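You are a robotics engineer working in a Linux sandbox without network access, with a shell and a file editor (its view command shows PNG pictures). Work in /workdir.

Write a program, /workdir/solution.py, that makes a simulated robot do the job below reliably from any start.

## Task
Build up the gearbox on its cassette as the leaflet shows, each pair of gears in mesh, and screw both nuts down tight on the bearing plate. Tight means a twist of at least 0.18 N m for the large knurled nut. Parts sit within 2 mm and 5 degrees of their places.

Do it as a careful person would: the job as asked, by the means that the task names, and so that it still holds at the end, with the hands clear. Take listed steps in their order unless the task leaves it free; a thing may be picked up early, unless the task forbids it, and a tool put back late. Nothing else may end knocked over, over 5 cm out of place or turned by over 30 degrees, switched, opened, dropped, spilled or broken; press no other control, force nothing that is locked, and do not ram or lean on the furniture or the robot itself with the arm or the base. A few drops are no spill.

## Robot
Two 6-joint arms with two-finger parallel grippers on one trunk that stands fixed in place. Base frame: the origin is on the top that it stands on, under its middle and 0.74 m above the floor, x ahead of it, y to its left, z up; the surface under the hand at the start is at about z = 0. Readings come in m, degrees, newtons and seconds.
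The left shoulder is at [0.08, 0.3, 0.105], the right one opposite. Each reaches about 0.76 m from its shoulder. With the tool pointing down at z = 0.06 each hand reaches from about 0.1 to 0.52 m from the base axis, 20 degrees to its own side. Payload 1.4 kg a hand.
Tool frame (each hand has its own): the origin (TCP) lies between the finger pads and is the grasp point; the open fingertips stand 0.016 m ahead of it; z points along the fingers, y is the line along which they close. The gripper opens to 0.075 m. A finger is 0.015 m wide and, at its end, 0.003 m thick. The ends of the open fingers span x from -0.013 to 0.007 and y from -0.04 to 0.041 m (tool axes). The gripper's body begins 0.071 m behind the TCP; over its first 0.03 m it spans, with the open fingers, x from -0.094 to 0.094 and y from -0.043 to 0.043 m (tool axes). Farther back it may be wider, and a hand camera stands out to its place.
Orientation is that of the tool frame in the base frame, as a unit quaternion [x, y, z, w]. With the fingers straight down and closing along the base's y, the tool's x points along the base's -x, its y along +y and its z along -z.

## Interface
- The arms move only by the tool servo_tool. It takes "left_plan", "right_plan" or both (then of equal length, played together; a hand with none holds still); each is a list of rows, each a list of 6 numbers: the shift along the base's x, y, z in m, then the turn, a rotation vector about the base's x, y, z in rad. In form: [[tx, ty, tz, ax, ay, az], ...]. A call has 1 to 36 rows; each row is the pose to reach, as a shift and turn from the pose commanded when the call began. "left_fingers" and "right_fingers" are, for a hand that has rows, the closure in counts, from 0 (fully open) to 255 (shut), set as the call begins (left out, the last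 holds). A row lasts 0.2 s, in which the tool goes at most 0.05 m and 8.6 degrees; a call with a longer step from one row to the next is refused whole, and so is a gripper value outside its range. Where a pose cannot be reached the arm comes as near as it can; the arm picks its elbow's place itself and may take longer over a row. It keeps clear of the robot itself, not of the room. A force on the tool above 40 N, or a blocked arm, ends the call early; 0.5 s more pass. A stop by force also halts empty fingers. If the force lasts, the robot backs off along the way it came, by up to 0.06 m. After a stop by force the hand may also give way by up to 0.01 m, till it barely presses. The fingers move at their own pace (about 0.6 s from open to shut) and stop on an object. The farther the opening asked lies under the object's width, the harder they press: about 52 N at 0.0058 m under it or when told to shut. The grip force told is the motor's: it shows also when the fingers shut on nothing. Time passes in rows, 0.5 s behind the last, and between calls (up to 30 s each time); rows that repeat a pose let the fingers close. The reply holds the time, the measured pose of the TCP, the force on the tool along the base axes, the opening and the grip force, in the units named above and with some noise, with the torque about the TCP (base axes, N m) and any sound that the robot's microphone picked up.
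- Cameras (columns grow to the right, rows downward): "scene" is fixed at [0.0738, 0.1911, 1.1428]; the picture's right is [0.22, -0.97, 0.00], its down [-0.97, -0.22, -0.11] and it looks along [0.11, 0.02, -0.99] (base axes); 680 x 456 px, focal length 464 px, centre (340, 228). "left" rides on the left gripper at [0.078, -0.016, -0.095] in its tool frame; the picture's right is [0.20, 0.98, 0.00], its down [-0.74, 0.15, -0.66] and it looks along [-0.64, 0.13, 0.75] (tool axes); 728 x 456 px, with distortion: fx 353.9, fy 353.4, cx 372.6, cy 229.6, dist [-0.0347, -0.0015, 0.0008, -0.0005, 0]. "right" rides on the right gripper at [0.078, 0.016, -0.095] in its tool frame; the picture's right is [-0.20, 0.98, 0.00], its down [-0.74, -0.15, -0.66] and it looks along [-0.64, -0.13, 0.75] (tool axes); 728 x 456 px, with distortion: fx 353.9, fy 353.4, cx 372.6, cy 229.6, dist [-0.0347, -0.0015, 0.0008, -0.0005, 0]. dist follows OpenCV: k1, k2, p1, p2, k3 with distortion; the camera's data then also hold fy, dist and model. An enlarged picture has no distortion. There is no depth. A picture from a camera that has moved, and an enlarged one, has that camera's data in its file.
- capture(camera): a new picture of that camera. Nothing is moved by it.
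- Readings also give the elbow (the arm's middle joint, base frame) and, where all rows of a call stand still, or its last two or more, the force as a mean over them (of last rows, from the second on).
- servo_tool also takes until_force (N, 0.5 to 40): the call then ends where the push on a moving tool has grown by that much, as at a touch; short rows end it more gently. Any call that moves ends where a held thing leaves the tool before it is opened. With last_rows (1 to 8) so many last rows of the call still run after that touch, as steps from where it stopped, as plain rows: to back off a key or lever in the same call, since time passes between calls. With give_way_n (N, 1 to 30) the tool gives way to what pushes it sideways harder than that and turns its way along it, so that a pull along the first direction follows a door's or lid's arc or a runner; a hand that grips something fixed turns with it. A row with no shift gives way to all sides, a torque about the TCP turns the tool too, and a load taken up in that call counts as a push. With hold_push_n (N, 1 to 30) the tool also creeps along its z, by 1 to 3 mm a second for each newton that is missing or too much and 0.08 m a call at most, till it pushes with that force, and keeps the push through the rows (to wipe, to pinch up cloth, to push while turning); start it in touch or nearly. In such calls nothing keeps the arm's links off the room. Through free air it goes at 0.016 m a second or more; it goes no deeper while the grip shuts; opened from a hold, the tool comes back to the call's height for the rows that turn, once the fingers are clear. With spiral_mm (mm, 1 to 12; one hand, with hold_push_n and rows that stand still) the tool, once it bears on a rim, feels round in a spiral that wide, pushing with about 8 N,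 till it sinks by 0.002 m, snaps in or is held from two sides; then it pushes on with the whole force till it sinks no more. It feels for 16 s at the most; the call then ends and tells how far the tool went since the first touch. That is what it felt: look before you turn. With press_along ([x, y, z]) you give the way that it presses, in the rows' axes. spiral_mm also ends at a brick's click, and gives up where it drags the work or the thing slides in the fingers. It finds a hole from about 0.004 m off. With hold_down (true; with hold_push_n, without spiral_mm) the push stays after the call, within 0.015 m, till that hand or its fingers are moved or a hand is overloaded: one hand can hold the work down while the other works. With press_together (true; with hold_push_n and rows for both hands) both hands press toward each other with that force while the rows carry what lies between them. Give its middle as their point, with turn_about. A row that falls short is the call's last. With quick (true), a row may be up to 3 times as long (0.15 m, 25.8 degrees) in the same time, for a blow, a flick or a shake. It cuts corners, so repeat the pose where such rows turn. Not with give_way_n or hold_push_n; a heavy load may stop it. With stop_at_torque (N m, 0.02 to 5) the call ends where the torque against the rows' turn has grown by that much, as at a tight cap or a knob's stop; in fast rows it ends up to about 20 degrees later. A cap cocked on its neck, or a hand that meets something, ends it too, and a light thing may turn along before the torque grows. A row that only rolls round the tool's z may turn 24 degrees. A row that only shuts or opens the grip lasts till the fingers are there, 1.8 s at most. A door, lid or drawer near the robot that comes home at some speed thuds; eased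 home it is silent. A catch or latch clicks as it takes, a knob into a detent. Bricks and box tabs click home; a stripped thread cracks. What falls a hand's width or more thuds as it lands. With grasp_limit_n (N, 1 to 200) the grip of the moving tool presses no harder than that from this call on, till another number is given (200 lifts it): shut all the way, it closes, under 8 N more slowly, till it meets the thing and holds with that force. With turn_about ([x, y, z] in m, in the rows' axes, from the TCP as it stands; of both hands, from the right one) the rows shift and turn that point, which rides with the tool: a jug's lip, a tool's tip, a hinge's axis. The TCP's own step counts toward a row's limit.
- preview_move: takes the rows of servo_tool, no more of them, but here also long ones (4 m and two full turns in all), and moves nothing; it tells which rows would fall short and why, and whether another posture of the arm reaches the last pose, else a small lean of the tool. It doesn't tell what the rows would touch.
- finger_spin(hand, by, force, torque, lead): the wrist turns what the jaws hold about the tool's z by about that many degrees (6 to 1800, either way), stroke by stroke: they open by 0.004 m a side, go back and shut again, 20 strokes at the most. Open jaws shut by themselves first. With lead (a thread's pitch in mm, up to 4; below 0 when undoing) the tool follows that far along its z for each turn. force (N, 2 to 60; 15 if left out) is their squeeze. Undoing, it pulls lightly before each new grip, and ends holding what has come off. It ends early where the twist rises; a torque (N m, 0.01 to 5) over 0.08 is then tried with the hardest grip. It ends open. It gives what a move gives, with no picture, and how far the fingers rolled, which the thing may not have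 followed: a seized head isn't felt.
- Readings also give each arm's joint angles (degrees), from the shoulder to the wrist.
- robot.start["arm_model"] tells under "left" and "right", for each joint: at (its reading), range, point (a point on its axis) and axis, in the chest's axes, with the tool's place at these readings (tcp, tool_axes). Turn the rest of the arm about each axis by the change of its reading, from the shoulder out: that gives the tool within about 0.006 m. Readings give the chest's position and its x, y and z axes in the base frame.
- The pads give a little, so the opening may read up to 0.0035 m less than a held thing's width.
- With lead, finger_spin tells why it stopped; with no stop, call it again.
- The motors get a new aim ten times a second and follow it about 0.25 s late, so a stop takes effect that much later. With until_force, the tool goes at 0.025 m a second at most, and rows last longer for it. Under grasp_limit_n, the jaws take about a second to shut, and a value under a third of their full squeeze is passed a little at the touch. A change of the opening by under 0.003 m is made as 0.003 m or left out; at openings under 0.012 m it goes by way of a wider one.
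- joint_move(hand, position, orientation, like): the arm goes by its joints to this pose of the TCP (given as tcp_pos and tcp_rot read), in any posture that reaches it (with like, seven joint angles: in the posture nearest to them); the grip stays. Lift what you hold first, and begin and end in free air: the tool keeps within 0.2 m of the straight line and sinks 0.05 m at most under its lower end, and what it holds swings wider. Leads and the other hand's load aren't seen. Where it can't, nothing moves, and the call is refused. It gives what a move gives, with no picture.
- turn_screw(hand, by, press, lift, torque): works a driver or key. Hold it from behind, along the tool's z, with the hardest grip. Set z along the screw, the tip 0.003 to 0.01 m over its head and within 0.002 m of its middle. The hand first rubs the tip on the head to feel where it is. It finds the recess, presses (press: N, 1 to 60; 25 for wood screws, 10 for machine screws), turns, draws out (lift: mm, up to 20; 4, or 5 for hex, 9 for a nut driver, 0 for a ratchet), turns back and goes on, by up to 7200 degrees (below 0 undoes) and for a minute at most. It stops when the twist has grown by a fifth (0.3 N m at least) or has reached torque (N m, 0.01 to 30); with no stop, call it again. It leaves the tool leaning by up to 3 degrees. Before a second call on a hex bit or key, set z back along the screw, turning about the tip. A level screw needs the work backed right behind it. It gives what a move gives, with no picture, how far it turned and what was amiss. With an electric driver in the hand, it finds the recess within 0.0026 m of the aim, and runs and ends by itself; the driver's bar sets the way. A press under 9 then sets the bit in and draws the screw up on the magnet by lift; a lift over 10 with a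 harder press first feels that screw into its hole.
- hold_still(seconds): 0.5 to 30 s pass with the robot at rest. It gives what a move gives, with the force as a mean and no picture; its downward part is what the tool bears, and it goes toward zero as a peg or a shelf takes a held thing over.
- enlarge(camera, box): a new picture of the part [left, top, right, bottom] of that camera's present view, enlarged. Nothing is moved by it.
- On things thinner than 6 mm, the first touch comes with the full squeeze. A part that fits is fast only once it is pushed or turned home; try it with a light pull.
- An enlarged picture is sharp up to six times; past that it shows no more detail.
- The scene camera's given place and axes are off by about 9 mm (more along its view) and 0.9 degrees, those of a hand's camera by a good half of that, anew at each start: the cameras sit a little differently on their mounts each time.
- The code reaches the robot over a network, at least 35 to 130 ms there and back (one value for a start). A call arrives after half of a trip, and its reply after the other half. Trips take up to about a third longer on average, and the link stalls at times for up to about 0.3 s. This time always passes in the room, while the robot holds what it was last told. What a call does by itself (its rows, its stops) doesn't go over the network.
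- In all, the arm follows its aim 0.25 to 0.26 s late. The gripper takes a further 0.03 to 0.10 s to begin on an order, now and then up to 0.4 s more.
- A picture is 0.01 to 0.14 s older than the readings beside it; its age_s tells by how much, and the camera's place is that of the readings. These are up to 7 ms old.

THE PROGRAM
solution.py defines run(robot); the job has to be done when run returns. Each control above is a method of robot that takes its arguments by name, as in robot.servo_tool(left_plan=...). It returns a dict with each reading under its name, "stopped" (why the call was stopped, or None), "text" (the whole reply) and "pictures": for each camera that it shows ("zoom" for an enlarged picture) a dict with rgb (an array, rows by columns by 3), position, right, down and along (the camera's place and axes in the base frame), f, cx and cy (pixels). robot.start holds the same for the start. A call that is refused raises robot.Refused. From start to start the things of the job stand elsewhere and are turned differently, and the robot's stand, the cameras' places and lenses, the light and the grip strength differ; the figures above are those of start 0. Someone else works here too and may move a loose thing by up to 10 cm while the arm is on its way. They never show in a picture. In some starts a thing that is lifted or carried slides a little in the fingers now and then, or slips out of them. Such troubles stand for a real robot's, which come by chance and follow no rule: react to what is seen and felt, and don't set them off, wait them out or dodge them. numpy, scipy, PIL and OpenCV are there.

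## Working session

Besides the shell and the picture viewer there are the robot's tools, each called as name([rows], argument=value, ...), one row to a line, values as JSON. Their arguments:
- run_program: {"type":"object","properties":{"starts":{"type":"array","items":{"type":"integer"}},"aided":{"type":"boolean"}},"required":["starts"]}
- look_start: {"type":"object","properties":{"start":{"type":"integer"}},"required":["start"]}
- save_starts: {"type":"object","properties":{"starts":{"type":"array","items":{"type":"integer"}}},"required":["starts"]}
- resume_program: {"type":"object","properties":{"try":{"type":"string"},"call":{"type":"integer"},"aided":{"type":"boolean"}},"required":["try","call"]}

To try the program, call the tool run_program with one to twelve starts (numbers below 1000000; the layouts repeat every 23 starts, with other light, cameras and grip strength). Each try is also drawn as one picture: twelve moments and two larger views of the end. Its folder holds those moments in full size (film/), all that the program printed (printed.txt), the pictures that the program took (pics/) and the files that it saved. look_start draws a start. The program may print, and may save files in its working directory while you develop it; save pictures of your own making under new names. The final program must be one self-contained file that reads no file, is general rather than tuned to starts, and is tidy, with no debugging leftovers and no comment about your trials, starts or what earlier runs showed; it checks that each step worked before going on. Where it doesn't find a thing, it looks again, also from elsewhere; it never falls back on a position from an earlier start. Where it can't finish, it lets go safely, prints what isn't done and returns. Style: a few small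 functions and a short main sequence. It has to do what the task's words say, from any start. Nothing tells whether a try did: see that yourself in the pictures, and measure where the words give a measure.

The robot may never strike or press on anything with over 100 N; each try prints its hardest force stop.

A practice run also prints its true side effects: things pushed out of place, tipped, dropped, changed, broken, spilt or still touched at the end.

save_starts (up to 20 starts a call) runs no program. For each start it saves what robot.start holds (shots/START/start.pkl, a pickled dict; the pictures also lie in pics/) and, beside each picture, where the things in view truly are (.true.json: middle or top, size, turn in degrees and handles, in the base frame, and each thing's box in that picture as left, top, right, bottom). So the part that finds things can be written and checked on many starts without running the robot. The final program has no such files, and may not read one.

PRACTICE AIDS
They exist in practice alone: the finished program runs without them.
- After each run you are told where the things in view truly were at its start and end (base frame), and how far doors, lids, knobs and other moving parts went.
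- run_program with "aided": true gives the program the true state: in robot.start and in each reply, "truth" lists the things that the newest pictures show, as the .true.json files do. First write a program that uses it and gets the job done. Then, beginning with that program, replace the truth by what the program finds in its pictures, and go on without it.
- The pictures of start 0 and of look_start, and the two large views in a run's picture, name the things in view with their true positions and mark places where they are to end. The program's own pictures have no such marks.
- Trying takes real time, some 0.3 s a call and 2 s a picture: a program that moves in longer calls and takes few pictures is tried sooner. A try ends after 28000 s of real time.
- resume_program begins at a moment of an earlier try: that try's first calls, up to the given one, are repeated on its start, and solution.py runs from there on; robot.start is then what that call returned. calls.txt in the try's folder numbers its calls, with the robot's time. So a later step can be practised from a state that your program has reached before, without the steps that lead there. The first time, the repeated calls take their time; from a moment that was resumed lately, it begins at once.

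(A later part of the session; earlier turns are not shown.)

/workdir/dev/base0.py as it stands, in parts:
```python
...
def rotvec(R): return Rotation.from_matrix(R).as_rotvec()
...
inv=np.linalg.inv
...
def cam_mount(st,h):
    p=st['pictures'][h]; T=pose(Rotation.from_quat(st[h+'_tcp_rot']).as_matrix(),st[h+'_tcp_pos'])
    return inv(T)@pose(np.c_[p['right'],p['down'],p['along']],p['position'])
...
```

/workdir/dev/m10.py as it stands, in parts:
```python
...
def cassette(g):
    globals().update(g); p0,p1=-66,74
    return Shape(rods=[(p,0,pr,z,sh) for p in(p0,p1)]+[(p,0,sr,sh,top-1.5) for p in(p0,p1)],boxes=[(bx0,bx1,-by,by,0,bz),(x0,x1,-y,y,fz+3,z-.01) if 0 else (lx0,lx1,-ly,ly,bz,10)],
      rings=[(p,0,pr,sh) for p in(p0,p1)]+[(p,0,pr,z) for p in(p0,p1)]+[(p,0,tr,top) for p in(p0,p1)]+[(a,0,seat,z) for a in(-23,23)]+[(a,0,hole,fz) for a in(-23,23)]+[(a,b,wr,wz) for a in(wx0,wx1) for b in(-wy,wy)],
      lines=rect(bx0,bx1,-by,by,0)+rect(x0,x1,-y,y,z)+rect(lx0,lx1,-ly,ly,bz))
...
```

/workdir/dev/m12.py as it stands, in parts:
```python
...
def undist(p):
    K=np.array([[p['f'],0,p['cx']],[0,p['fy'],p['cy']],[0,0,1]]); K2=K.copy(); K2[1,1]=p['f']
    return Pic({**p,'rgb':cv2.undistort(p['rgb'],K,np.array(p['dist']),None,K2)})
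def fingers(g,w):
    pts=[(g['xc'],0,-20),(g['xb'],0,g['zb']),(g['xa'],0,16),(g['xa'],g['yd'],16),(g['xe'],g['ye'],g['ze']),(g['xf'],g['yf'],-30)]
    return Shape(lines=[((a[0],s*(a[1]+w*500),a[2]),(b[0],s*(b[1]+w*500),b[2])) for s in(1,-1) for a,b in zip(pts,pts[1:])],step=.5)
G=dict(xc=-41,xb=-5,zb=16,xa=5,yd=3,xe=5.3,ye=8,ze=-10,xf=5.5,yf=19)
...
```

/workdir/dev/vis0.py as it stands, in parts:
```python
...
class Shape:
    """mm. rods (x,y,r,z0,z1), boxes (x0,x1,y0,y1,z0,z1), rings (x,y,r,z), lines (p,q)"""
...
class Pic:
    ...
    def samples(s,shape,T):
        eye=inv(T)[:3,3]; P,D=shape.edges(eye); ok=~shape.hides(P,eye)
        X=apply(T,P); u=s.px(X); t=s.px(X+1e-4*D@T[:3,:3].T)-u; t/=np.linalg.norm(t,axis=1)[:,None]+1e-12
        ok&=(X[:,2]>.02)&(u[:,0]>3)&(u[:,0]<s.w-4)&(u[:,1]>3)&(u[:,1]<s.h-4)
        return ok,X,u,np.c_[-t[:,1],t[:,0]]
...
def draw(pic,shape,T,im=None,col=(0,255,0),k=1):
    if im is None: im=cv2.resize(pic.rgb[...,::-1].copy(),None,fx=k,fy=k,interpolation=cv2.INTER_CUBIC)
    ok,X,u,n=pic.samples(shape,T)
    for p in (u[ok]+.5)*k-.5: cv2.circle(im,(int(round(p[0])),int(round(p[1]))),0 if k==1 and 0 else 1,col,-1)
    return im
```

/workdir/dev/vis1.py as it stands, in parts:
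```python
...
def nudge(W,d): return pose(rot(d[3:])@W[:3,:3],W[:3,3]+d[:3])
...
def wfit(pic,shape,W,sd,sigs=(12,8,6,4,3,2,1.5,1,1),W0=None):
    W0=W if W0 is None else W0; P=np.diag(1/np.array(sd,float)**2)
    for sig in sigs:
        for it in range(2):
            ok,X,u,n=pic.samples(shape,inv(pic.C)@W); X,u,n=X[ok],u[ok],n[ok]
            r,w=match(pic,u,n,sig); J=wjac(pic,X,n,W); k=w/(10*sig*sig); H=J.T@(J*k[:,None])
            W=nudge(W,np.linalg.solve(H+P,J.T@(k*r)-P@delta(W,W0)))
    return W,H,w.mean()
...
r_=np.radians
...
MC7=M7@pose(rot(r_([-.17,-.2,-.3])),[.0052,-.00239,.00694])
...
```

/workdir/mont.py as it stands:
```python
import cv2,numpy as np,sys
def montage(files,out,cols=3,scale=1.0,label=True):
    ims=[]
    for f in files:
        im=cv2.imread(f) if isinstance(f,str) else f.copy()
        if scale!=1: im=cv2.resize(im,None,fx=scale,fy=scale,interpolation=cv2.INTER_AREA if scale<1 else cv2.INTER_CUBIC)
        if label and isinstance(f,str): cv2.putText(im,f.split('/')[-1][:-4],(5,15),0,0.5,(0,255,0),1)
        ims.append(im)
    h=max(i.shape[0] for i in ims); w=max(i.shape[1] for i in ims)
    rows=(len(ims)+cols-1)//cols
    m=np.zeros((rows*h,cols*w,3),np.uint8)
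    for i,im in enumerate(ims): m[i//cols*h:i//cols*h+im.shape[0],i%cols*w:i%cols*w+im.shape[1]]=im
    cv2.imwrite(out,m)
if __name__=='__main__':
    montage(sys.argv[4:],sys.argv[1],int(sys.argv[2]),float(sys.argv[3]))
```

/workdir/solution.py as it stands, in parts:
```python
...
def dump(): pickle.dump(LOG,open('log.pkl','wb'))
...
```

View /workdir/view/a.png

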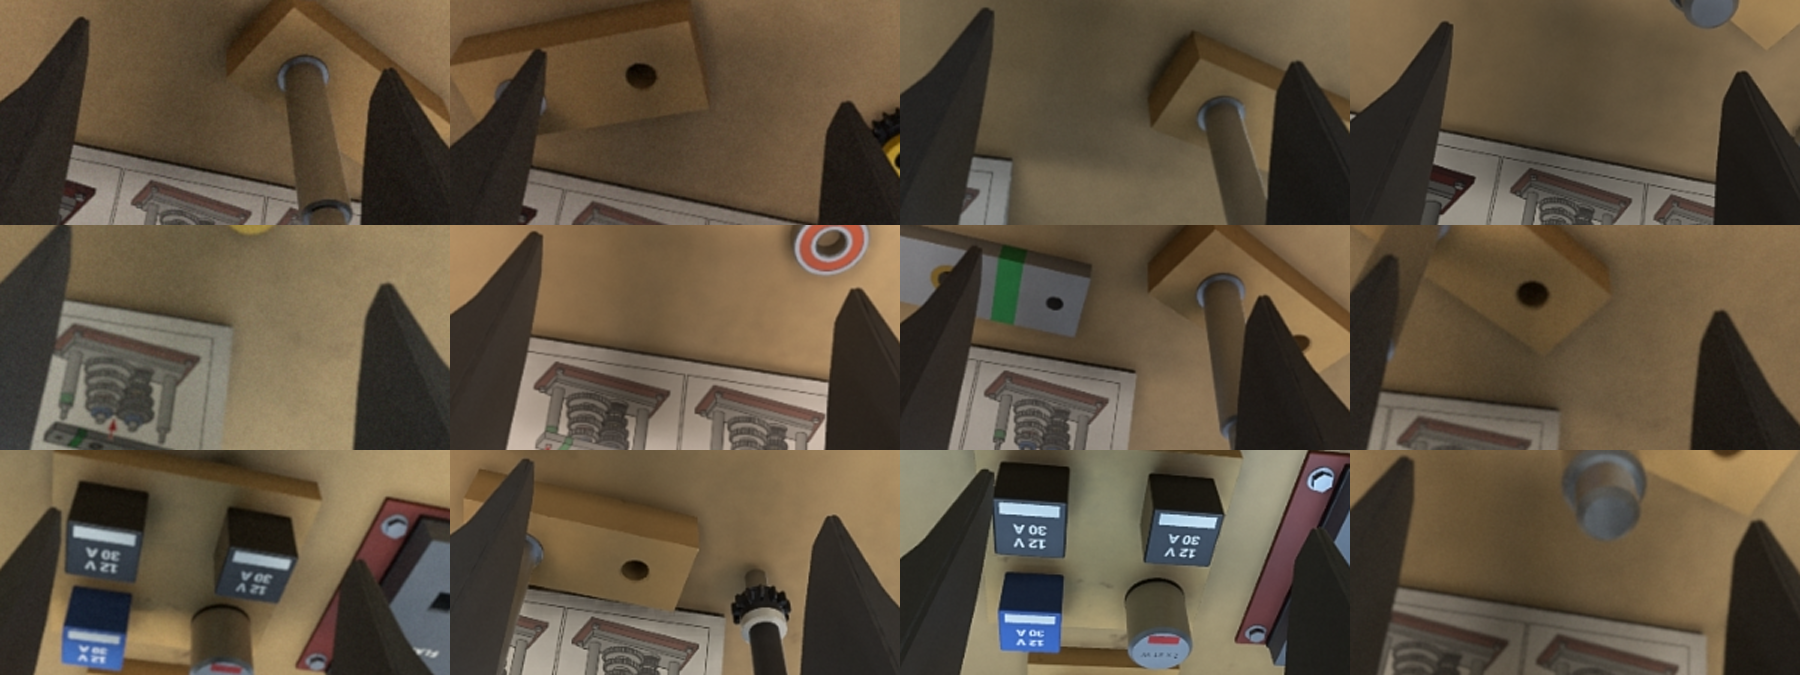

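```bash
cd /workdir/dev; python3 - <<'E'
s=open('m12.py').read()
s=s.replace("    return Shape(lines=[((a[0],s*(a[1]+w*500),a[2]),(b[0],s*(b[1]+w*500),b[2])) for s in(1,-1) for a,b in zip(pts,pts[1:])],step=.5)",
"""    S=Shape(rings=[(0,0,1,0)]); P=[];D=[]
    for s in(1,-1):
        for a,b,n in zip(pts,pts[1:],(40,14,5,30,25)):
            a,b=[np.array([p[0],s*(p[1]+w*500),p[2]])/1e3 for p in(a,b)]; t=np.linspace(.06,.94,n)[:,None]; P.append(a+t*(b-a)); D.append(0*t+(b-a)/np.linalg.norm(b-a))
    S.P,S.D=np.vstack(P),np.vstack(D); return S""")
open('m12.py','w').write(s)
E
python3 m12.py
```

```text
[ 0.9  -0.32 -0.16 -0.02 -0.   -0.48] {'xc': np.float64(-33.33), 'xb': np.float64(-7.11), 'yd': np.float64(2.91), 'xe': np.float64(5.31), 'ye': np.float64(7.64), 'ze': np.float64(-11.18), 'xf': np.float64(5.18), 'yf': np.float64(15.65)} 0.5995528218238182
```

View /workdir/view/a.png

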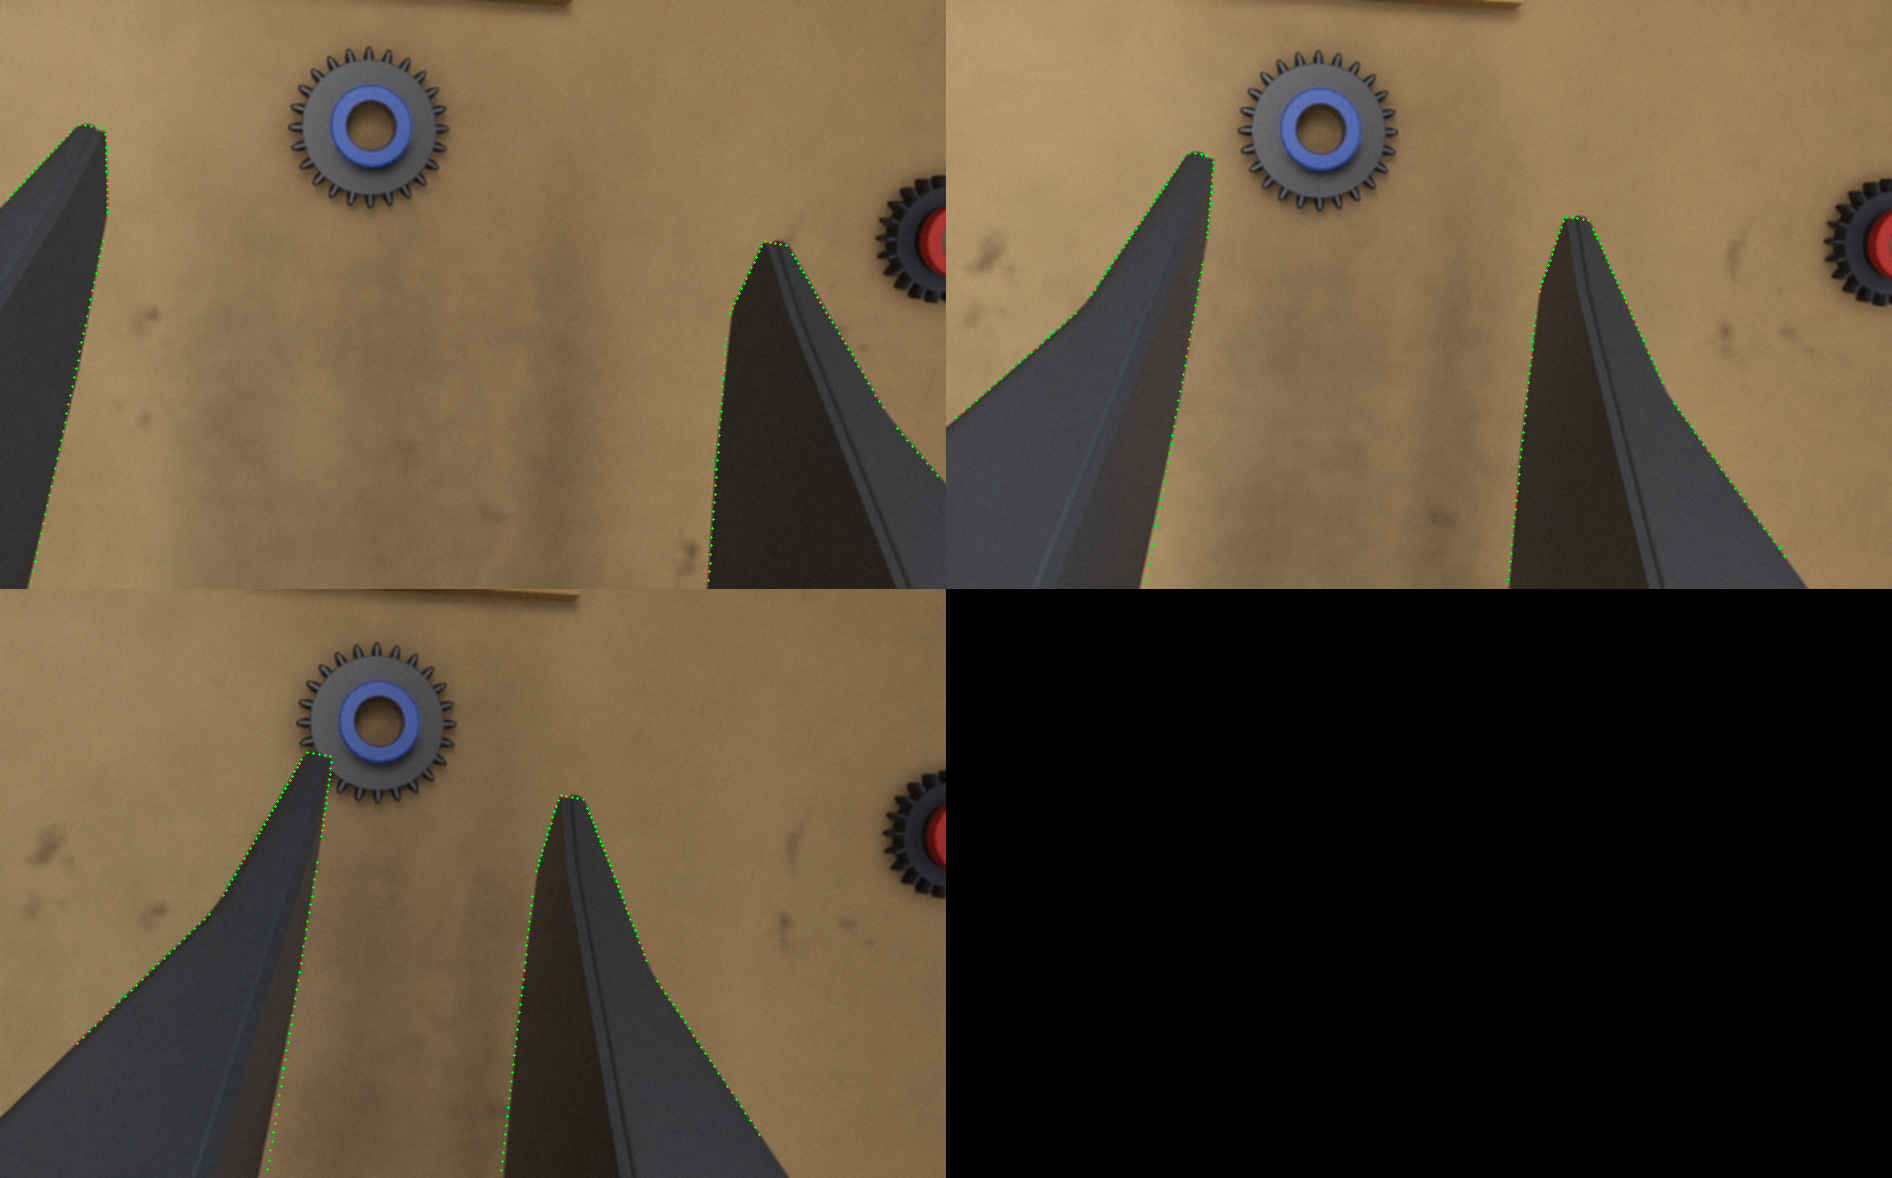

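```bash
cd /workdir/dev; cat > m13.py <<'E'
from m12 import *
pts=[(-18,0,0),(-6,0,16),(5,0,16),(5,2.9,16),(5.3,7.6,-11.2),(5.2,15.6,-30)]
S=Shape(lines=[((a[0],s*(a[1]+37.5),a[2]),(b[0],s*(b[1]+37.5),b[2])) for s in(1,-1) for a,b in zip(pts,pts[1:])],step=.4)
def grid(p,S,W):
    ok,X,u,n=p.samples(S,inv(p.C)@W); X,n=X[ok],n[ok]
    g=cv2.GaussianBlur(p.g.mean(2),(0,0),2); gx,gy=cv2.Sobel(g,-1,1,0)/8,cv2.Sobel(g,-1,0,1)/8
    k=np.arange(-.016,.0161,.001); D=np.stack(np.meshgrid(k,k,k[::2]),-1).reshape(-1,3); U=p.px(X[None]+D[:,None])
    e=p.at(gx,U)*n[:,0]+p.at(gy,U)*n[:,1]; sg=np.where(S.P[ok][:,1]>0,1,-1)
    sc=(np.abs(e)/(np.abs(e)+.3)).mean(1); return nudge(W,np.r_[p.C[:3,:3]@D[sc.argmax()],0,0,0])
R={'left':[],'right':[]}; ims=[]
for s in range(40):
    st=pickle.load(open(f'../shots/{s}/start.pkl','rb'))
    for h in R:
        p=undist(st['pictures'][h]); M=cam_mount(st,h); p.C=M
        W=grid(p,S,np.eye(4)); W,H,sc=wfit(p,S,W,[.01]*3+[.008]*3,(3,2,1.5,1,1))
        Mt=inv(W)@M; R[h].append(np.r_[Mt[:3,3]*1e3,np.degrees(rotvec(W[:3,:3].T)),sc,M[:3,3]*1e3])
        if sc<.75: ims.append(draw(p,S,inv(M)@W)[130:330,200:540])
for h in R:
    a=np.array(R[h]); print(h,np.sort(a[:,6])[:8]); a=a[a[:,6]>.7]; print(a.mean(0),a.std(0))
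print(len(ims))
if ims: montage(ims[:15],'../view/a.png',5)
print(np.array(R['left'][7]),MC7[:3,3]*1e3)
E
python3 m13.py
```

```text
left [0.81 0.82 0.83 0.84 0.85 0.85 0.86 0.86]
[ 77.26 -16.64 -93.81  -0.08  -0.02   0.03   0.9   77.78 -16.08 -93.25] [5.5  3.5  6.21 0.26 0.14 0.16 0.04 0.84 0.77 0.42]
right [0.81 0.84 0.84 0.87 0.88 0.88 0.88 0.88]
[ 78.07  16.01 -96.29   0.07  -0.03  -0.02   0.9   77.74  16.12 -94.49] [4.39 3.61 4.8  0.26 0.11 0.16 0.03 1.18 0.93 0.55]
0
[ 74.85 -10.41 -86.28   0.1   -0.05  -0.01   0.91  77.08 -16.66 -92.93] [ 75.86 -10.53 -86.01]
```

```bash
cd /workdir
cat runs/012_start7/printed.txt | head -20; head -12 runs/012_start7/calls.txt | cut -c1-250; python3 -c "
import pickle
st=pickle.load(open('shots/7/start.pkl','rb')); print(st.keys()); print(st['text'][:1500])"
```

```text
1 1.8 s servo_tool
2 3.5 s servo_tool
3 5.3 s servo_tool
4 14.2 s servo_tool
5 14.2 s enlarge
6 18.8 s servo_tool
7 18.8 s enlarge
8 22.8 s servo_tool
9 22.9 s enlarge
10 24.6 s servo_tool
11 24.7 s enlarge
12 31.1 s servo_tool
dict_keys(['stopped', 'text', 't', 'left_tcp_pos', 'left_tcp_rot', 'left_ft_force', 'left_torque', 'left_grip_width', 'left_grip_force', 'left_joint angles', 'left_elbow', 'right_tcp_pos', 'right_tcp_rot', 'right_ft_force', 'right_torque', 'right_grip_width', 'right_grip_force', 'right_joint angles', 'right_elbow', 'chest position', 'chest axes', 'pictures', 'arm_model'])
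t: 0.0
left_tcp_pos: [0.3978, 0.295, 0.1181]
left_tcp_rot: [-0.002, 1.0, -0.003, -0.007]
left_ft_force: [0.3, -0.3, -0.6]
left_torque: [-0.02, -0.02, -0.01]
left_grip_width: 0.0749
left_grip_force: 0.2
left_joint angles: [0.5, 25.4, 0.0, 75.1, 80.3, 89.6, 0.7]
left_elbow: [0.1929, 0.299, 0.3431]
right_tcp_pos: [0.3985, -0.295, 0.1275]
right_tcp_rot: [0.001, 1.0, 0.005, -0.011]
right_ft_force: [0.4, -0.5, -0.1]
right_torque: [0.0, 0.01, 0.0]
right_grip_width: 0.0749
right_grip_force: 0.1
right_joint angles: [0.5, 26.3, 0.0, 71.7, 83.2, 89.4, 0.5]
right_elbow: [0.197, -0.299, 0.3421]
chest position: [-0.0001, -0.0002, 0.1051]
chest axes: [[1.0, 0.0, 0.0], [0.0, 1.0, 0.0], [0.0, 0.0, 1.0]]
```

```bash
mkdir -p /workdir/src; cd /workdir/src; cat > a_geom.py <<'E'
import cv2
import numpy as np
from numpy.linalg import inv, norm
from scipy.optimize import least_squares
from scipy.spatial.transform import Rotation

MM, DEG = 1e-3, np.pi / 180


# ---------------------------------------------------------------- poses

def rot(v):
    return cv2.Rodrigues(np.array(v, float))[0]


def rotvec(R):
    return Rotation.from_matrix(R).as_rotvec()


def pose(R=np.eye(3), p=(0, 0, 0)):
    T = np.eye(4)
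    T[:3, :3], T[:3, 3] = R, p
    return T


def flat(x, y, z=0, yaw=0):
    return pose(rot([0, 0, yaw]), (x, y, z))


def apply(T, P):
    return P @ T[:3, :3].T + T[:3, 3]


def delta(A, B):
    """Shift and turn that lead from pose B to pose A."""
    return np.r_[A[:3, 3] - B[:3, 3], rotvec(A[:3, :3] @ B[:3, :3].T)]


def nudge(T, d):
    return pose(rot(d[3:]) @ T[:3, :3], T[:3, 3] + d[:3])


def raised(T, h):
    return flat(0, 0, h) @ T


def yaw_of(T):
    return np.arctan2(T[1, 0], T[0, 0])


def line(A, B, step=.02, turn=.1):
    d = delta(B, A)
    n = int(np.ceil(max(norm(d[:3]) / step, norm(d[3:]) / turn, 1)))
    return [nudge(A, d * i / n) for i in range(1, n + 1)]


# ---------------------------------------------------------------- kinematics
# Joints: base yaw, shoulder, elbow, wrist pitch, wrist tilt, roll.

UPPER, FORE, WRIST, CRANK = .264, .2522, .074, 13.75 * DEG
TCP = np.array([.044, 0, .1663])
LOW = np.array([-140, -88, 28, -88, -88, -118]) * DEG
HIGH = np.array([140, 118, 175, 88, 88, 118]) * DEG


def forward(side, q):
    elbow, pitch = q[1] + q[2] - CRANK, q[1] + q[2] + q[3]
    r = .02 + UPPER * np.sin(q[1]) + FORE * np.sin(elbow) + WRIST * np.sin(pitch)
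    z = .105 + UPPER * np.cos(q[1]) + FORE * np.cos(elbow) + WRIST * np.cos(pitch)
    R = rot([0, 0, q[0]]) @ rot([0, pitch, 0]) @ rot([q[4], 0, 0]) @ rot([0, 0, q[5]])
    return pose(R, R @ TCP + [.06 + r * np.cos(q[0]), .3 * side + r * np.sin(q[0]), z])


def inverse(side, T):
    """Joint angles for a tool pose; out of reach they break the elbow's limit."""
    w = T[:3, 3] - T[:3, :3] @ TCP - [.06, .3 * side, .105]
    yaw = np.arctan2(w[1], w[0])
    M = rot([0, 0, -yaw]) @ T[:3, :3]
    pitch = np.arctan2(M[0, 2], M[2, 2]) % (2 * np.pi)
    r, z = np.hypot(w[0], w[1]) - .02 - WRIST * np.sin(pitch), w[2] - WRIST * np.cos(pitch)
    bend = np.arccos(np.clip((r * r + z * z - UPPER ** 2 - FORE ** 2) / (2 * UPPER * FORE), -1, 1))
    shoulder = np.arctan2(r, z) - np.arctan2(FORE * np.sin(bend), UPPER + FORE * np.cos(bend))
    return np.array([yaw, shoulder, bend + CRANK, pitch - shoulder - bend - CRANK,
                     -np.arcsin(M[1, 2]), np.arctan2(M[1, 0], M[1, 1])])


def slack(q):
    """The angle that is left to the nearest joint limit."""
    return min((q - LOW).min(), (HIGH - q).min())


def weight_torques(q):
    """Rough torque of the arm's own weight on each joint, N m."""
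    pitch = q[1] + q[2] + q[3]
    hand = .05 * np.cos(q[4]) * np.sin(pitch) + WRIST * np.sin(pitch)
    fore = 13 * hand + 22 * FORE * np.sin(q[1] + q[2] - CRANK)
    return np.array([0, fore + 34 * UPPER * np.sin(q[1]), fore, 13 * hand, .65 * np.cos(pitch) * -np.sin(q[4]), 0])
E
cat > b_vision.py <<'E'
from a_geom import *


# ---------------------------------------------------------------- shapes

def outline(x0, x1, y0, y1, z):
    return [(x0, y0, z), (x1, y0, z), (x1, y1, z), (x0, y1, z), (x0, y0, z)]


class Shape:
    """A thing's solid and its visible edges, given in mm.

    rods: upright cylinders (x, y, r, z0, z1); cores: the same, without a sharp outline;
    boxes: (x0, x1, y0, y1, z0, z1); rings: level circles (x, y, r, z); paths: polylines.
    """

    def __init__(self, rods=(), cores=(), boxes=(), rings=(), paths=(), step=1.2):
        self.rods = np.reshape(rods, (-1, 5)) * MM
        self.round = np.reshape([*rods, *cores], (-1, 5)) * MM
        self.boxes = np.reshape(boxes, (-1, 6)) * MM
        points, tangents = [np.zeros((0, 3))], [np.zeros((0, 3))]
        for x, y, r, z in rings:
            a = np.linspace(0, 2 * np.pi, int(2 * np.pi * r / step) + 8, endpoint=False)
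            points.append(np.c_[x + r * np.cos(a), y + r * np.sin(a), z + 0 * a])
            tangents.append(np.c_[-np.sin(a), np.cos(a), 0 * a])
        for path in paths:
            for p, d in zip(path, np.diff(path, axis=0)):
                t = np.linspace(.04, .96, int(norm(d) / step / 1.5) + 2)[:, None]
                points.append(p + t * d)
                tangents.append(0 * t + d / norm(d))
        self.points, self.tangents = np.vstack(points) * MM, np.vstack(tangents)

    def edges(self, eye):
        """Edge points and their directions, with the rods' outlines as seen from eye."""
        points, tangents = [self.points], [self.tangents]
        for x, y, r, z0, z1 in self.rods:
            toward = np.arctan2(eye[1] - y, eye[0] - x)
            spread = np.arccos(min(1, r / np.hypot(eye[0] - x, eye[1] - y)))
            z = np.arange(z0 + MM, z1 - MM / 2, 2 * MM)
            for a in (toward - spread, toward + spread):
                points.append(np.c_[x + r * np.cos(a) + 0 * z, y + r * np.sin(a) + 0 * z, z])
                tangents.append(np.tile([0, 0, 1.], (len(z), 1)))
        return np.vstack(points), np.vstack(tangents)

    def hides(self, P, eye, grow=-.3 * MM):
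        """Which of the points P the solid hides from eye."""
        d, hidden = eye - P + 1e-9, np.zeros(len(P), bool)
        for x, y, r, z0, z1 in self.round:
            o = P[:, :2] - [x, y]
            a, b = (d[:, :2] ** 2).sum(1), (o * d[:, :2]).sum(1)
            root = np.sqrt(np.maximum(b * b - a * ((o * o).sum(1) - (r + grow) ** 2), 0))
            t = np.sort([(z0 - grow - P[:, 2]) / d[:, 2], (z1 + grow - P[:, 2]) / d[:, 2]], 0)
            hidden |= np.maximum((-b - root) / a, t[0]).clip(0) < np.minimum((root - b) / a, t[1]).clip(None, 1)
        for box in self.boxes:
            t = np.sort([(box[::2] - grow - P) / d, (box[1::2] + grow - P) / d], 0)
            hidden |= t[0].max(1).clip(0) < t[1].min(1).clip(None, 1)
        return hidden

    def distance(self, P):
        """Distance of each point from the solid, zero inside."""
        near = np.full(len(P), np.inf)
        for x, y, r, z0, z1 in self.round:
            side = np.hypot(P[:, 0] - x, P[:, 1] - y) - r
            near = np.minimum(near, np.hypot(side.clip(0), np.maximum(z0 - P[:, 2], P[:, 2] - z1).clip(0)))
        for box in self.boxes:
            near = np.minimum(near, norm(np.maximum(box[::2] - P, P - box[1::2]).clip(0), axis=1))
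        return near

    def hull(self):
        """Points spread over the solid's surface."""
        a = np.arange(12) * np.pi / 6
        points = [np.c_[x + r * np.cos(a), y + r * np.sin(a), z + 0 * a]
                  for x, y, r, z0, z1 in self.round for z in np.linspace(z0, z1, int((z1 - z0) / .02) + 2)]
        for box in self.boxes:
            axes = [np.linspace(lo, hi, int((hi - lo) / .015) + 2) for lo, hi in box.reshape(3, 2)]
            points.append(np.stack(np.meshgrid(*axes), -1).reshape(-1, 3))
        return np.vstack(points)


FINGER = np.array([(-18, 0, 0), (-6, 0, 16), (5, 0, 16), (5, 2.9, 16), (5.3, 7.6, -11.2), (5.2, 15.6, -30)])
FINGER_BACK = np.array([(-80, 0, -60), (5, 0, -60), (5, 28, -60), (-80, 10, -60)])


def both_fingers(points, width):
    return [(points + [0, width / MM / 2, 0]) * [1, side, 1] for side in (1, -1)]


# ---------------------------------------------------------------- pictures

class Picture:
    """An undistorted picture, the camera's pose, and the things that stand in the view."""

    def __init__(self, data):
        self.rgb, self.f, self.centre = data['rgb'], data['f'], np.array([data['cx'], data['cy']])
        self.pose = pose(np.c_[data['right'], data['down'], data['along']], data['position'])
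        self.soft = cv2.GaussianBlur(np.sqrt(self.rgb.astype(np.float32) + 10), (0, 0), 1)
        self.free = np.pad(np.ones(np.subtract(self.rgb.shape[:2], 8), np.uint8), 4)
        self.screens = []

    def pixels(self, P):
        X = apply(inv(self.pose), P)
        return self.f * X[..., :2] / X[..., 2:].clip(.005) + self.centre

    def blank(self, P):
        """Leave out the part of the picture that the convex hull of P covers."""
        hull = cv2.convexHull(self.pixels(P).astype(np.int32))
        cv2.fillConvexPoly(self.free, hull, 0)
        cv2.polylines(self.free, [hull], True, 0, 7)

    def sees(self, P):
        seen = sample(self.free, self.pixels(P)[None])[0] > 0
        for shape, W in self.screens:
            seen &= ~shape.hides(apply(inv(W), P), (inv(W) @ self.pose)[:3, 3], .5 * MM)
        return seen

    def edges(self, shape, W):
        """A shape's visible edge points at pose W, their pixels and their normals there."""
        eye = (inv(W) @ self.pose)[:3, 3]
        P, D = shape.edges(eye)
        keep = ~shape.hides(P, eye) & self.sees(apply(W, P))
        P, D = apply(W, P[keep]), D[keep] @ W[:3, :3].T
        u = self.pixels(P)
        t = self.pixels(P + 1e-4 * D) - u
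        return P, u, t[:, ::-1] * [-1, 1] / (norm(t, axis=1)[:, None] + 1e-12)

    def match(self, u, normal, blur):
        """For each pixel, the way along its normal to the likeliest edge, and how likely that is."""
        reach = int(2.5 * blur) + 3
        k = np.arange(-reach, reach + 1)
        U, along = u[:, None] + k[:, None] * normal[:, None], 1.5 * normal[:, None, ::-1] * [1, -1]
        colour = sum(sample(self.soft, U + i * along) for i in (-1, 0, 1)) / 3
        g = norm(colour[:, 2:] - colour[:, :-2], axis=2)
        a, b, c = g[:, :-2], g[:, 1:-1], g[:, 2:]
        way = k[2:-2] + ((a - c) / (2 * (a - 2 * b + c) - 1e-9)).clip(-.5, .5)
        weight = ((b >= a) & (b > c)) * b * b / (b * b + .25) * np.exp(-way ** 2 / (2 * blur ** 2))
        best = np.arange(len(u)), weight.argmax(1)
        return way[best], weight[best]


def sample(image, u):
    u = u.astype(np.float32)
    return cv2.remap(image, u[..., 0], u[..., 1], cv2.INTER_LINEAR)


def fit(pictures, shape, guess, spread, blurs=(10, 7, 5, 3.5, 2.5, 1.7, 1.2, 1.2), start=None):
    """Move a shape till its edges lie on those in the pictures.

    spread tells how far off guess may be (6 figures, or a covariance). Gives the pose,
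    the information that the pictures hold on it, and the share of edges that were found.
    """
    prior = inv(spread if np.ndim(spread) == 2 else np.diag(np.square(spread)))
    W = guess if start is None else start
    for blur in np.repeat(blurs, 2):
        info, pull, weights = np.zeros((6, 6)), np.zeros(6), []
        for picture in pictures:
            P, u, normal = picture.edges(shape, W)
            if len(P) < 10:
                continue
            way, weight = picture.match(u, normal, blur)
            X = apply(inv(picture.pose), P)
            G = np.c_[normal, -(normal * X[:, :2]).sum(1) / X[:, 2]] * picture.f / X[:, 2:] @ picture.pose[:3, :3].T
            J = np.c_[G, np.cross(P - W[:3, 3], G)]
            info += J.T * weight @ J / (10 * blur ** 2)
            pull += J.T * weight @ way / (10 * blur ** 2)
            weights += list(weight)
        W = nudge(W, np.linalg.solve(info + prior, pull - prior @ delta(W, guess)))
    return W, info, sum(weights) / (len(weights) + 10)


def slide(picture, shape, W, shifts):
    """The pose, among W shifted by each of shifts, that best lines the shape up with the picture's edges."""
    P, _, normal = picture.edges(shape, W)
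    if len(P) < 10:
        return W
    keep = slice(None, None, len(P) // 150 + 1)
    P, normal = P[keep], normal[keep]
    soft = cv2.GaussianBlur(picture.soft, (0, 0), 2.5)
    U = picture.pixels(P + shifts[:, None])
    gx, gy = (sample(cv2.Sobel(soft, -1, *axis) / 8, U) for axis in ((1, 0), (0, 1)))
    across = norm(gx * normal[:, :1] + gy * normal[:, 1:], axis=2)
    along = norm(gx * normal[:, 1:] - gy * normal[:, :1], axis=2)
    return flat(*shifts[((across - along) / (across + along + .15)).mean(1).argmax()]) @ W


def lattice(reach, step):
    """Shifts on a grid; reach gives its half size along x, y and z."""
    axes = [np.arange(-r, r + step / 2, step) for r in reach]
    return np.stack(np.meshgrid(*axes), -1).reshape(-1, 3)
E
cat > c_parts.py <<'E'
from b_vision import *


# ---------------------------------------------------------------- the things of the job (mm)
# The cassette's frame lies on the table between the seats, with x toward the green post.

SEAT = {'input': -23, 'output': 23}
POSTS, POST_TOP, STUD_TOP = (-66, 74), 106, 125.5
SEAT_FLOOR, BAR_TOP, SHAFT_FOOT, SHAFT_TOP = 17, 22.5, 8, 117

CASSETTE = Shape(
    rods=[rod for x in POSTS for rod in ((x, 0, 8.9, BAR_TOP, POST_TOP), (x, 0, 3.85, POST_TOP, 124))],
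    boxes=[(-92, 100, -50, 50, 1.4, 8), (-79, 87, -26, 26, 8, BAR_TOP)],
    rings=[(x, 0, r, z) for x in POSTS for r, z in ((8.9, BAR_TOP), (8.9, POST_TOP), (2.9, STUD_TOP))]
    + [(x, 0, 17.2, BAR_TOP) for x in SEAT.values()] + [(x, y, 7.2, 8.5) for x in (-80, 88) for y in (-39, 39)],
    paths=[outline(-92, 100, -50, 50, 1.4), outline(-80.3, 88.3, -27.2, 27.2, 8), outline(-79, 87, -26, 26, BAR_TOP)],
    step=1.6)
BEARING = Shape(rods=[(0, 0, 16, 0, 9.6)], step=.7,
                rings=[(0, 0, 15.9, 9.5), (0, 0, 13.27, 10), (0, 0, 8.5, 10), (0, 0, 5.9, 10)])
INPUT_SHAFT = Shape(
    rods=[(0, 0, 5.9, 1.5, 19), (0, 0, 11.1, 31, 40.5), (0, 0, 7.4, 40.5, 96.3), (0, 0, 5.9, 96.3, 107.5)],
    cores=[(0, 0, 15, 19, 29)],
    rings=[(0, 0, 11.1, 31), (0, 0, 11.1, 40.5), (0, 0, 7.4, 40.5), (0, 0, 7.4, 96.3), (0, 0, 5.9, 97.8), (0, 0, 4.4, 109)])
OUTPUT_SHAFT = Shape(
    rods=[(0, 0, 10.7, 19, 22), (0, 0, 8.4, 22, 96.4), (0, 0, 5.9, 96.4, 107.5)], cores=[(0, 0, 5.9, 0, 19)],
    rings=[(0, 0, 10.7, 22), (0, 0, 8.4, 22), (0, 0, 8.4, 96.4), (0, 0, 5.9, 97.8), (0, 0, 4.4, 109)])
PLATE = Shape(
    boxes=[(-80, 88, -20, 20, 0, 12)],
    rings=[(x, 0, r, 12) for x in SEAT.values() for r in (6.1, 9.4)] + [(x, 0, 4.3, 12) for x in POSTS],
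    paths=[outline(-80, 88, -20, 20, 12)] + [[(x, -20, 12), (x, 20, 12)] for x in (44, 56)])
NUT = Shape(rods=[(0, 0, 11.7, 2, 15)], cores=[(0, 0, 13, 0, 2)], step=.7,
            rings=[(0, 0, 11.7, 15), (0, 0, 4.5, 15), (0, 0, 13, 0)])
BLOCK = Shape(boxes=[(-52, 52, -22, 22, 0, 24)], paths=[outline(-52, 52, -22, 22, z) for z in (0, 24)])


def gear_shape(teeth, hub, bore):
    return Shape(rods=[(0, 0, hub, 9, 18.6)], cores=[(0, 0, teeth + 2, 0, 9)], step=.7,
                 rings=[(0, 0, teeth - 2.5, 9), (0, 0, hub, 18.5), (0, 0, bore, 19)])


class Part:
    """A part: its shape, where the fingers take it, and its place on the cassette."""

    def __init__(self, name, shape, width, tip, x, z, entry):
        self.name, self.shape, self.width, self.tip = name, shape, width * MM, tip * MM
        self.place = flat(x * MM, 0, z * MM)
        self.entry = (entry - z) * MM  # height above its place at which it first meets the assembly
        self.pose = None


def parts_in_order():
    parts = [Part('bearing', BEARING, 32, 4, x, SEAT_FLOOR, BAR_TOP) for x in SEAT.values()]
    parts += [Part('input shaft', INPUT_SHAFT, 15, 66, SEAT['input'], SHAFT_FOOT, 27),
              Part('output shaft', OUTPUT_SHAFT, 17, 66, SEAT['output'], SHAFT_FOOT, 27)]
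    for colour, pinion, z in (('white', 13, 29.5), ('yellow', 17, 48.5), ('red', 21, 67.5), ('blue', 24, 86.5)):
        parts.append(Part(colour + ' output gear', gear_shape(46 - pinion, 14.2, 8.95), 28.4, 11,
                          SEAT['output'], z, SHAFT_TOP))
        if colour != 'white':
            parts.append(Part(colour + ' input gear', gear_shape(pinion, 12.65, 7.95), 25.3, 11,
                              SEAT['input'], z, SHAFT_TOP))
    parts.append(Part('plate', PLATE, 40, 2.5, 0, POST_TOP, STUD_TOP))
    return parts + [Part('nut', NUT, 23.4, 4, x, POST_TOP + 12, STUD_TOP) for x in POSTS]
E
cat > d_arm.py <<'E'
from c_parts import *


# ---------------------------------------------------------------- the arm

class Setback(Exception):
    """A step did not work; it may be tried again."""


class Arm:
    """One arm. Poses are true poses of the fingers, by the arm's calibration."""

    SPREAD = np.r_[[.04] * 6, [.008] * 6, .002, .002, .002, .006, .006, .006, .008, .008, .004, .015, .015, .01]

    def __init__(self, robot, name):
        self.robot, self.name, self.side = robot, name, 1 if name == 'left' else -1
        self.errors = np.zeros(24)  # joint offsets, joint sag, the hand's pose, the stand's pose
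        self.load = None  # the held part and its pose in the tool frame
        self.read(robot.start)
        self.aim = self.reading
        self.given_mount = self.mount = inv(self.reading) @ Picture(robot.start['pictures'][name]).pose

    def read(self, reply):
        turn = Rotation.from_quat(reply[self.name + '_tcp_rot']).as_matrix()
        self.reading = pose(turn, reply[self.name + '_tcp_pos'])
        self.q = inverse(self.side, self.reading)
        self.width, self.force = reply[self.name + '_grip_width'], np.array(reply[self.name + '_ft_force'])
        self.reply = reply
        return reply

    def tool(self, q=None, errors=None):
        q, e = self.q if q is None else q, self.errors if errors is None else errors
        bent = q + e[:6] + e[6:12] * weight_torques(q)
        return nudge(np.eye(4), e[18:]) @ forward(self.side, bent) @ nudge(np.eye(4), e[12:18])

    def joints(self, T):
        e = self.errors
        bent = inverse(self.side, inv(nudge(np.eye(4), e[18:])) @ T @ inv(nudge(np.eye(4), e[12:18])))
        q = bent - e[:6]
        for _ in range(2):
            q = bent - e[:6] - e[6:12] * weight_torques(q)
        return q

    def play(self, postures, opening=None, **options):
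        """Run through joint postures; gives the reason for a stop, or None."""
        if opening is not None:
            options[self.name + '_fingers'] = int(np.clip(255 * (1 - opening / .075), 0, 255))
        poses = [forward(self.side, q) for q in postures]
        for i in range(0, len(poses), 36):
            rows = [delta(T, self.aim).tolist() for T in poses[i:i + 36]]
            reply = self.read(self.robot.servo_tool(**{self.name + '_plan': rows}, **options))
            self.aim = self.reading if reply['stopped'] else poses[i:i + 36][-1]
            trace(self, options)  # DEV
            if reply['stopped']:
                return reply['stopped']

    def aimed(self):
        return inverse(self.side, self.aim)

    def follow(self, poses, opening=None, **options):
        return self.play([self.joints(T) for T in poses], opening, **options)

    def go(self, T, step=.012, **options):
        return self.follow(line(self.tool(self.aimed()), T, step), **options)

    def grip(self, opening, **options):
        return self.play([self.aimed()] * 5, opening, **options)

    def settle(self, T):
        """Go to T with a dying wobble, which takes the joints' friction out."""
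        way = line(self.tool(self.aimed()), T, .01)
        for k in range(16):
            c, s = (1 - k / 16) * np.cos(k * np.pi / 2), (1 - k / 16) * np.sin(k * np.pi / 2)
            way.append(nudge(T, np.array([.005 * c, .005 * s, .002 * s, -.015 * s, .015 * c, .025 * c])))
        self.follow(way + [T])

    def look(self, at=None, size=0):
        """A picture from the hand's camera: all of its view, or a field of that size round a point."""
        box = [0, 0, 728, 456]
        if at is not None:
            X = apply(inv(self.tool() @ self.mount), at)
            half = np.clip(177 * size / X[2], 38, 228) * np.array([1.596, 1])
            middle = np.clip(354 * X[:2] / X[2] + [372.6, 229.6], half, [728, 456] - half)
            box = [int(v) for v in (*(middle - half), *(middle + half))]
        picture = Picture(self.robot.enlarge(camera=self.name, box=box)['pictures']['zoom'])
        picture.q = self.q
        picture.pose = self.tool() @ self.mount
        for finger in both_fingers(np.vstack([FINGER, FINGER_BACK]), self.width):
            tip, root = finger[:5], finger[[0, 4, 5, 6, 7, 8, 9]]
            picture.blank(apply(self.tool(), tip * MM))
            picture.blank(apply(self.tool(), root * MM))
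        return picture


def hand_balls(opening):
    """The hand as balls (x, y, z, r) in the tool frame."""
    finger = np.array([(3.5, 14.5, 1.5), (-4.5, 14.5, 1.5), (3, 7, 2.2), (-11, 7, 2), (2, -2, 3), (-18, -2, 2.5),
                       (1, -11, 4), (-12, -11, 4), (-26, -11, 3), (-1, -20, 6), (-17, -20, 5), (-34, -20, 3),
                       (-3, -30, 8), (-22, -30, 7), (-43, -30, 4), (-5, -40, 10), (-28, -40, 9), (-54, -40, 5),
                       (-7, -50, 12), (-35, -50, 11), (-68, -50, 7)])
    balls = [(x, side * (opening / MM / 2 + r), z, r) for x, z, r in finger for side in (1, -1)]
    balls += [(x, y, -68, 10) for x in np.linspace(-84, -4, 7) for y in np.linspace(-33, 33, 6)]
    balls += [(-44, 0, z, 36) for z in (-105, -135, -165)] + [(x, 0, -205, 42) for x in (-44, -84)]
    balls += [(78, y, -103, 23) for y in (-16, 16)] + [(x, 0, -105, 16) for x in (10, 40)]
    return np.array(balls) * MM
E
cat > ../build.py <<'E'
import sys,re
def build(files,dev=True,out='/workdir/solution.py'):
    s=''
    for f in files:
        for l in open('/workdir/src/'+f):
            if re.match(r'from [a-z]_\w+ import \*',l): continue
            if not dev and l.rstrip().endswith('# DEV'): continue
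            s+=l
    s=re.sub(r'\n{4,}','\n\n\n',s)
    open(out,'w').write(s)
if __name__=='__main__':
    import glob,os
    core=sorted(os.path.basename(f) for f in glob.glob('/workdir/src/[a-m]_*.py'))
    if sys.argv[1:]==['final']: build(core,False)
    else: build(core+['x_dev.py']+sys.argv[1:])
E
cat > x_dev.py <<'E'
from d_arm import *
import pickle, time
np.set_printoptions(precision=2, suppress=True, linewidth=170)
LOGF = open('log.txt', 'w')
def log(*a):
    print(*a, file=LOGF); LOGF.flush()
def say(*a):
    print(*a); log(*a)
def trace(arm, options=None):
    r = arm.reply
    extra = [l for l in r['text'].split('\n') if not l.startswith(('left_', 'right_', 'chest', 't:', 'truth'))]
    log('  t%.1f' % r['t'], arm.name[0], arm.tool()[:3, 3] * 1e3, 'err', mmdeg(delta(arm.reading, arm.aim)), 'F', arm.force, 'w%.1f' % (arm.width * 1e3),
        'g', r[arm.name + '_grip_force'], options or '', ' | '.join(extra)[:400])
def mmdeg(d): return np.r_[d[:3] * 1e3, d[3:] / DEG]
SHOTS = [0]
def show(tag, picture, *items):
    im = picture.rgb[..., ::-1].copy(); im[picture.free == 0] //= 2
    for k, (shape, W) in enumerate(items):
        for p in picture.edges(shape, W)[1]: cv2.circle(im, (int(round(p[0])), int(round(p[1]))), 1, [(0, 255, 0), (255, 255, 0), (255, 0, 255)][k % 3], -1)
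    SHOTS[0] += 1; cv2.putText(im, '%d %s' % (SHOTS[0], tag), (6, 20), 0, .6, (0, 255, 255), 2)
    cv2.imwrite('v%03d_%s.jpg' % (SHOTS[0], tag.replace(' ', '_')), im)
E
cat > ../dev/c1.py <<'E'
import sys; sys.path[:0]=['../src','..']
from d_arm import *
from mont import montage
import pickle
np.set_printoptions(precision=2, suppress=True, linewidth=170)
st=pickle.load(open('../shots/7/start.pkl','rb'))
class R: start=st
a=Arm(R,'left'); a.mount=a.given_mount.copy(); a.mount[:3,3]=[.07485,-.01041,-.08628]
L=[l for l in pickle.load(open('../runs/009_start7/log.pkl','rb')) if l['hand']=='left']; _,I,Ts=pickle.load(open('Ts2.pkl','rb'))
LL=pickle.load(open('../runs/009_start7/log.pkl','rb')); obs=[]
for i,T in zip(I,Ts):
    l=LL[i]
    if l['hand']!='left': continue
    p=Picture(l['pic']); q=inverse(1,l['T']); p.pose=np.eye(4)
    W,H,sc=fit([p],CASSETTE,T,[.02]*3+[.1]*3,(3,2,1.5,1.2)); obs.append((q,W,H)); print(round(sc,2),np.sqrt(np.diag(inv(H)))*np.r_[[1e3]*3,[1/DEG]*3])
def res(x):
    K=flat(*x[24:26],0,x[26]); o=[]
    for q,W,H in obs:
        E=inv(K)@a.tool(q,x[:24])@a.mount@W@flat(0,0,.06); d=delta(E,flat(0,0,.06)); o.append(np.r_[d[:3]/MM,d[3:]/DEG*3])
    return np.array(o)
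r=least_squares(lambda x:np.r_[res(x).ravel()/.5,x[:24]/a.SPREAD],np.r_[np.zeros(24),.31,.11,-np.pi/2],x_scale=np.r_[a.SPREAD,.01,.01,.01])
x=r.x; print(np.sqrt((res(x)**2).mean(0))/[1,1,1,3,3,3]); print(x[:12]/DEG,x[12:15]/MM,x[15:18]/DEG,x[18:21]/MM,x[21:24]/DEG,x[24:26]/MM,x[26]/DEG)
pickle.dump((x,a.mount),open('cal7.pkl','wb'))
E
cd ../dev; python3 c1.py
```

```text
0.64 [0.14 0.27 0.46 0.13 0.11 0.11]
0.71 [0.14 0.19 0.34 0.13 0.11 0.09]
0.64 [0.16 0.24 0.41 0.16 0.11 0.11]
0.67 [0.18 0.26 0.63 0.14 0.14 0.15]
0.7 [0.14 0.22 0.41 0.14 0.09 0.1 ]
0.71 [0.16 0.21 0.46 0.13 0.12 0.09]
0.77 [0.27 0.31 0.69 0.33 0.28 0.13]
0.65 [0.2  0.23 0.54 0.13 0.1  0.11]
0.79 [0.18 0.19 0.47 0.15 0.15 0.12]
0.77 [0.18 0.2  0.4  0.13 0.16 0.1 ]
0.67 [0.18 0.25 0.7  0.27 0.32 0.14]
0.72 [0.17 0.28 0.74 0.25 0.2  0.14]
0.73 [0.13 0.17 0.3  0.1  0.1  0.08]
0.76 [0.15 0.27 0.64 0.31 0.22 0.14]
0.79 [0.17 0.3  0.71 0.25 0.2  0.12]
0.73 [0.15 0.17 0.31 0.14 0.12 0.08]
0.74 [0.16 0.2  0.41 0.14 0.17 0.12]
0.79 [0.14 0.19 0.31 0.11 0.13 0.08]
0.75 [0.13 0.25 0.55 0.13 0.08 0.11]
0.79 [0.15 0.22 0.55 0.29 0.19 0.12]
0.79 [0.13 0.19 0.3  0.12 0.11 0.08]
0.76 [0.14 0.16 0.25 0.12 0.15 0.08]
0.8 [0.18 0.27 0.61 0.24 0.17 0.12]
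0.69 [0.16 0.2  0.34 0.11 0.15 0.11]
0.77 [0.15 0.2  0.33 0.14 0.14 0.08]
0.76 [0.15 0.18 0.31 0.11 0.11 0.09]
[0.47 0.41 0.46 0.1  0.11 0.13]
[-0.11  0.1  -1.51  2.07 -1.97  0.82  0.    0.07  0.32  0.16 -0.56 -0.  ] [ 0.46 -0.37 -0.72] [ 0.34 -0.07  0.03] [-0.   0.  -3.6] [-0.02 -1.   -0.  ] [302.42 112.28] -89.6795882555715
```

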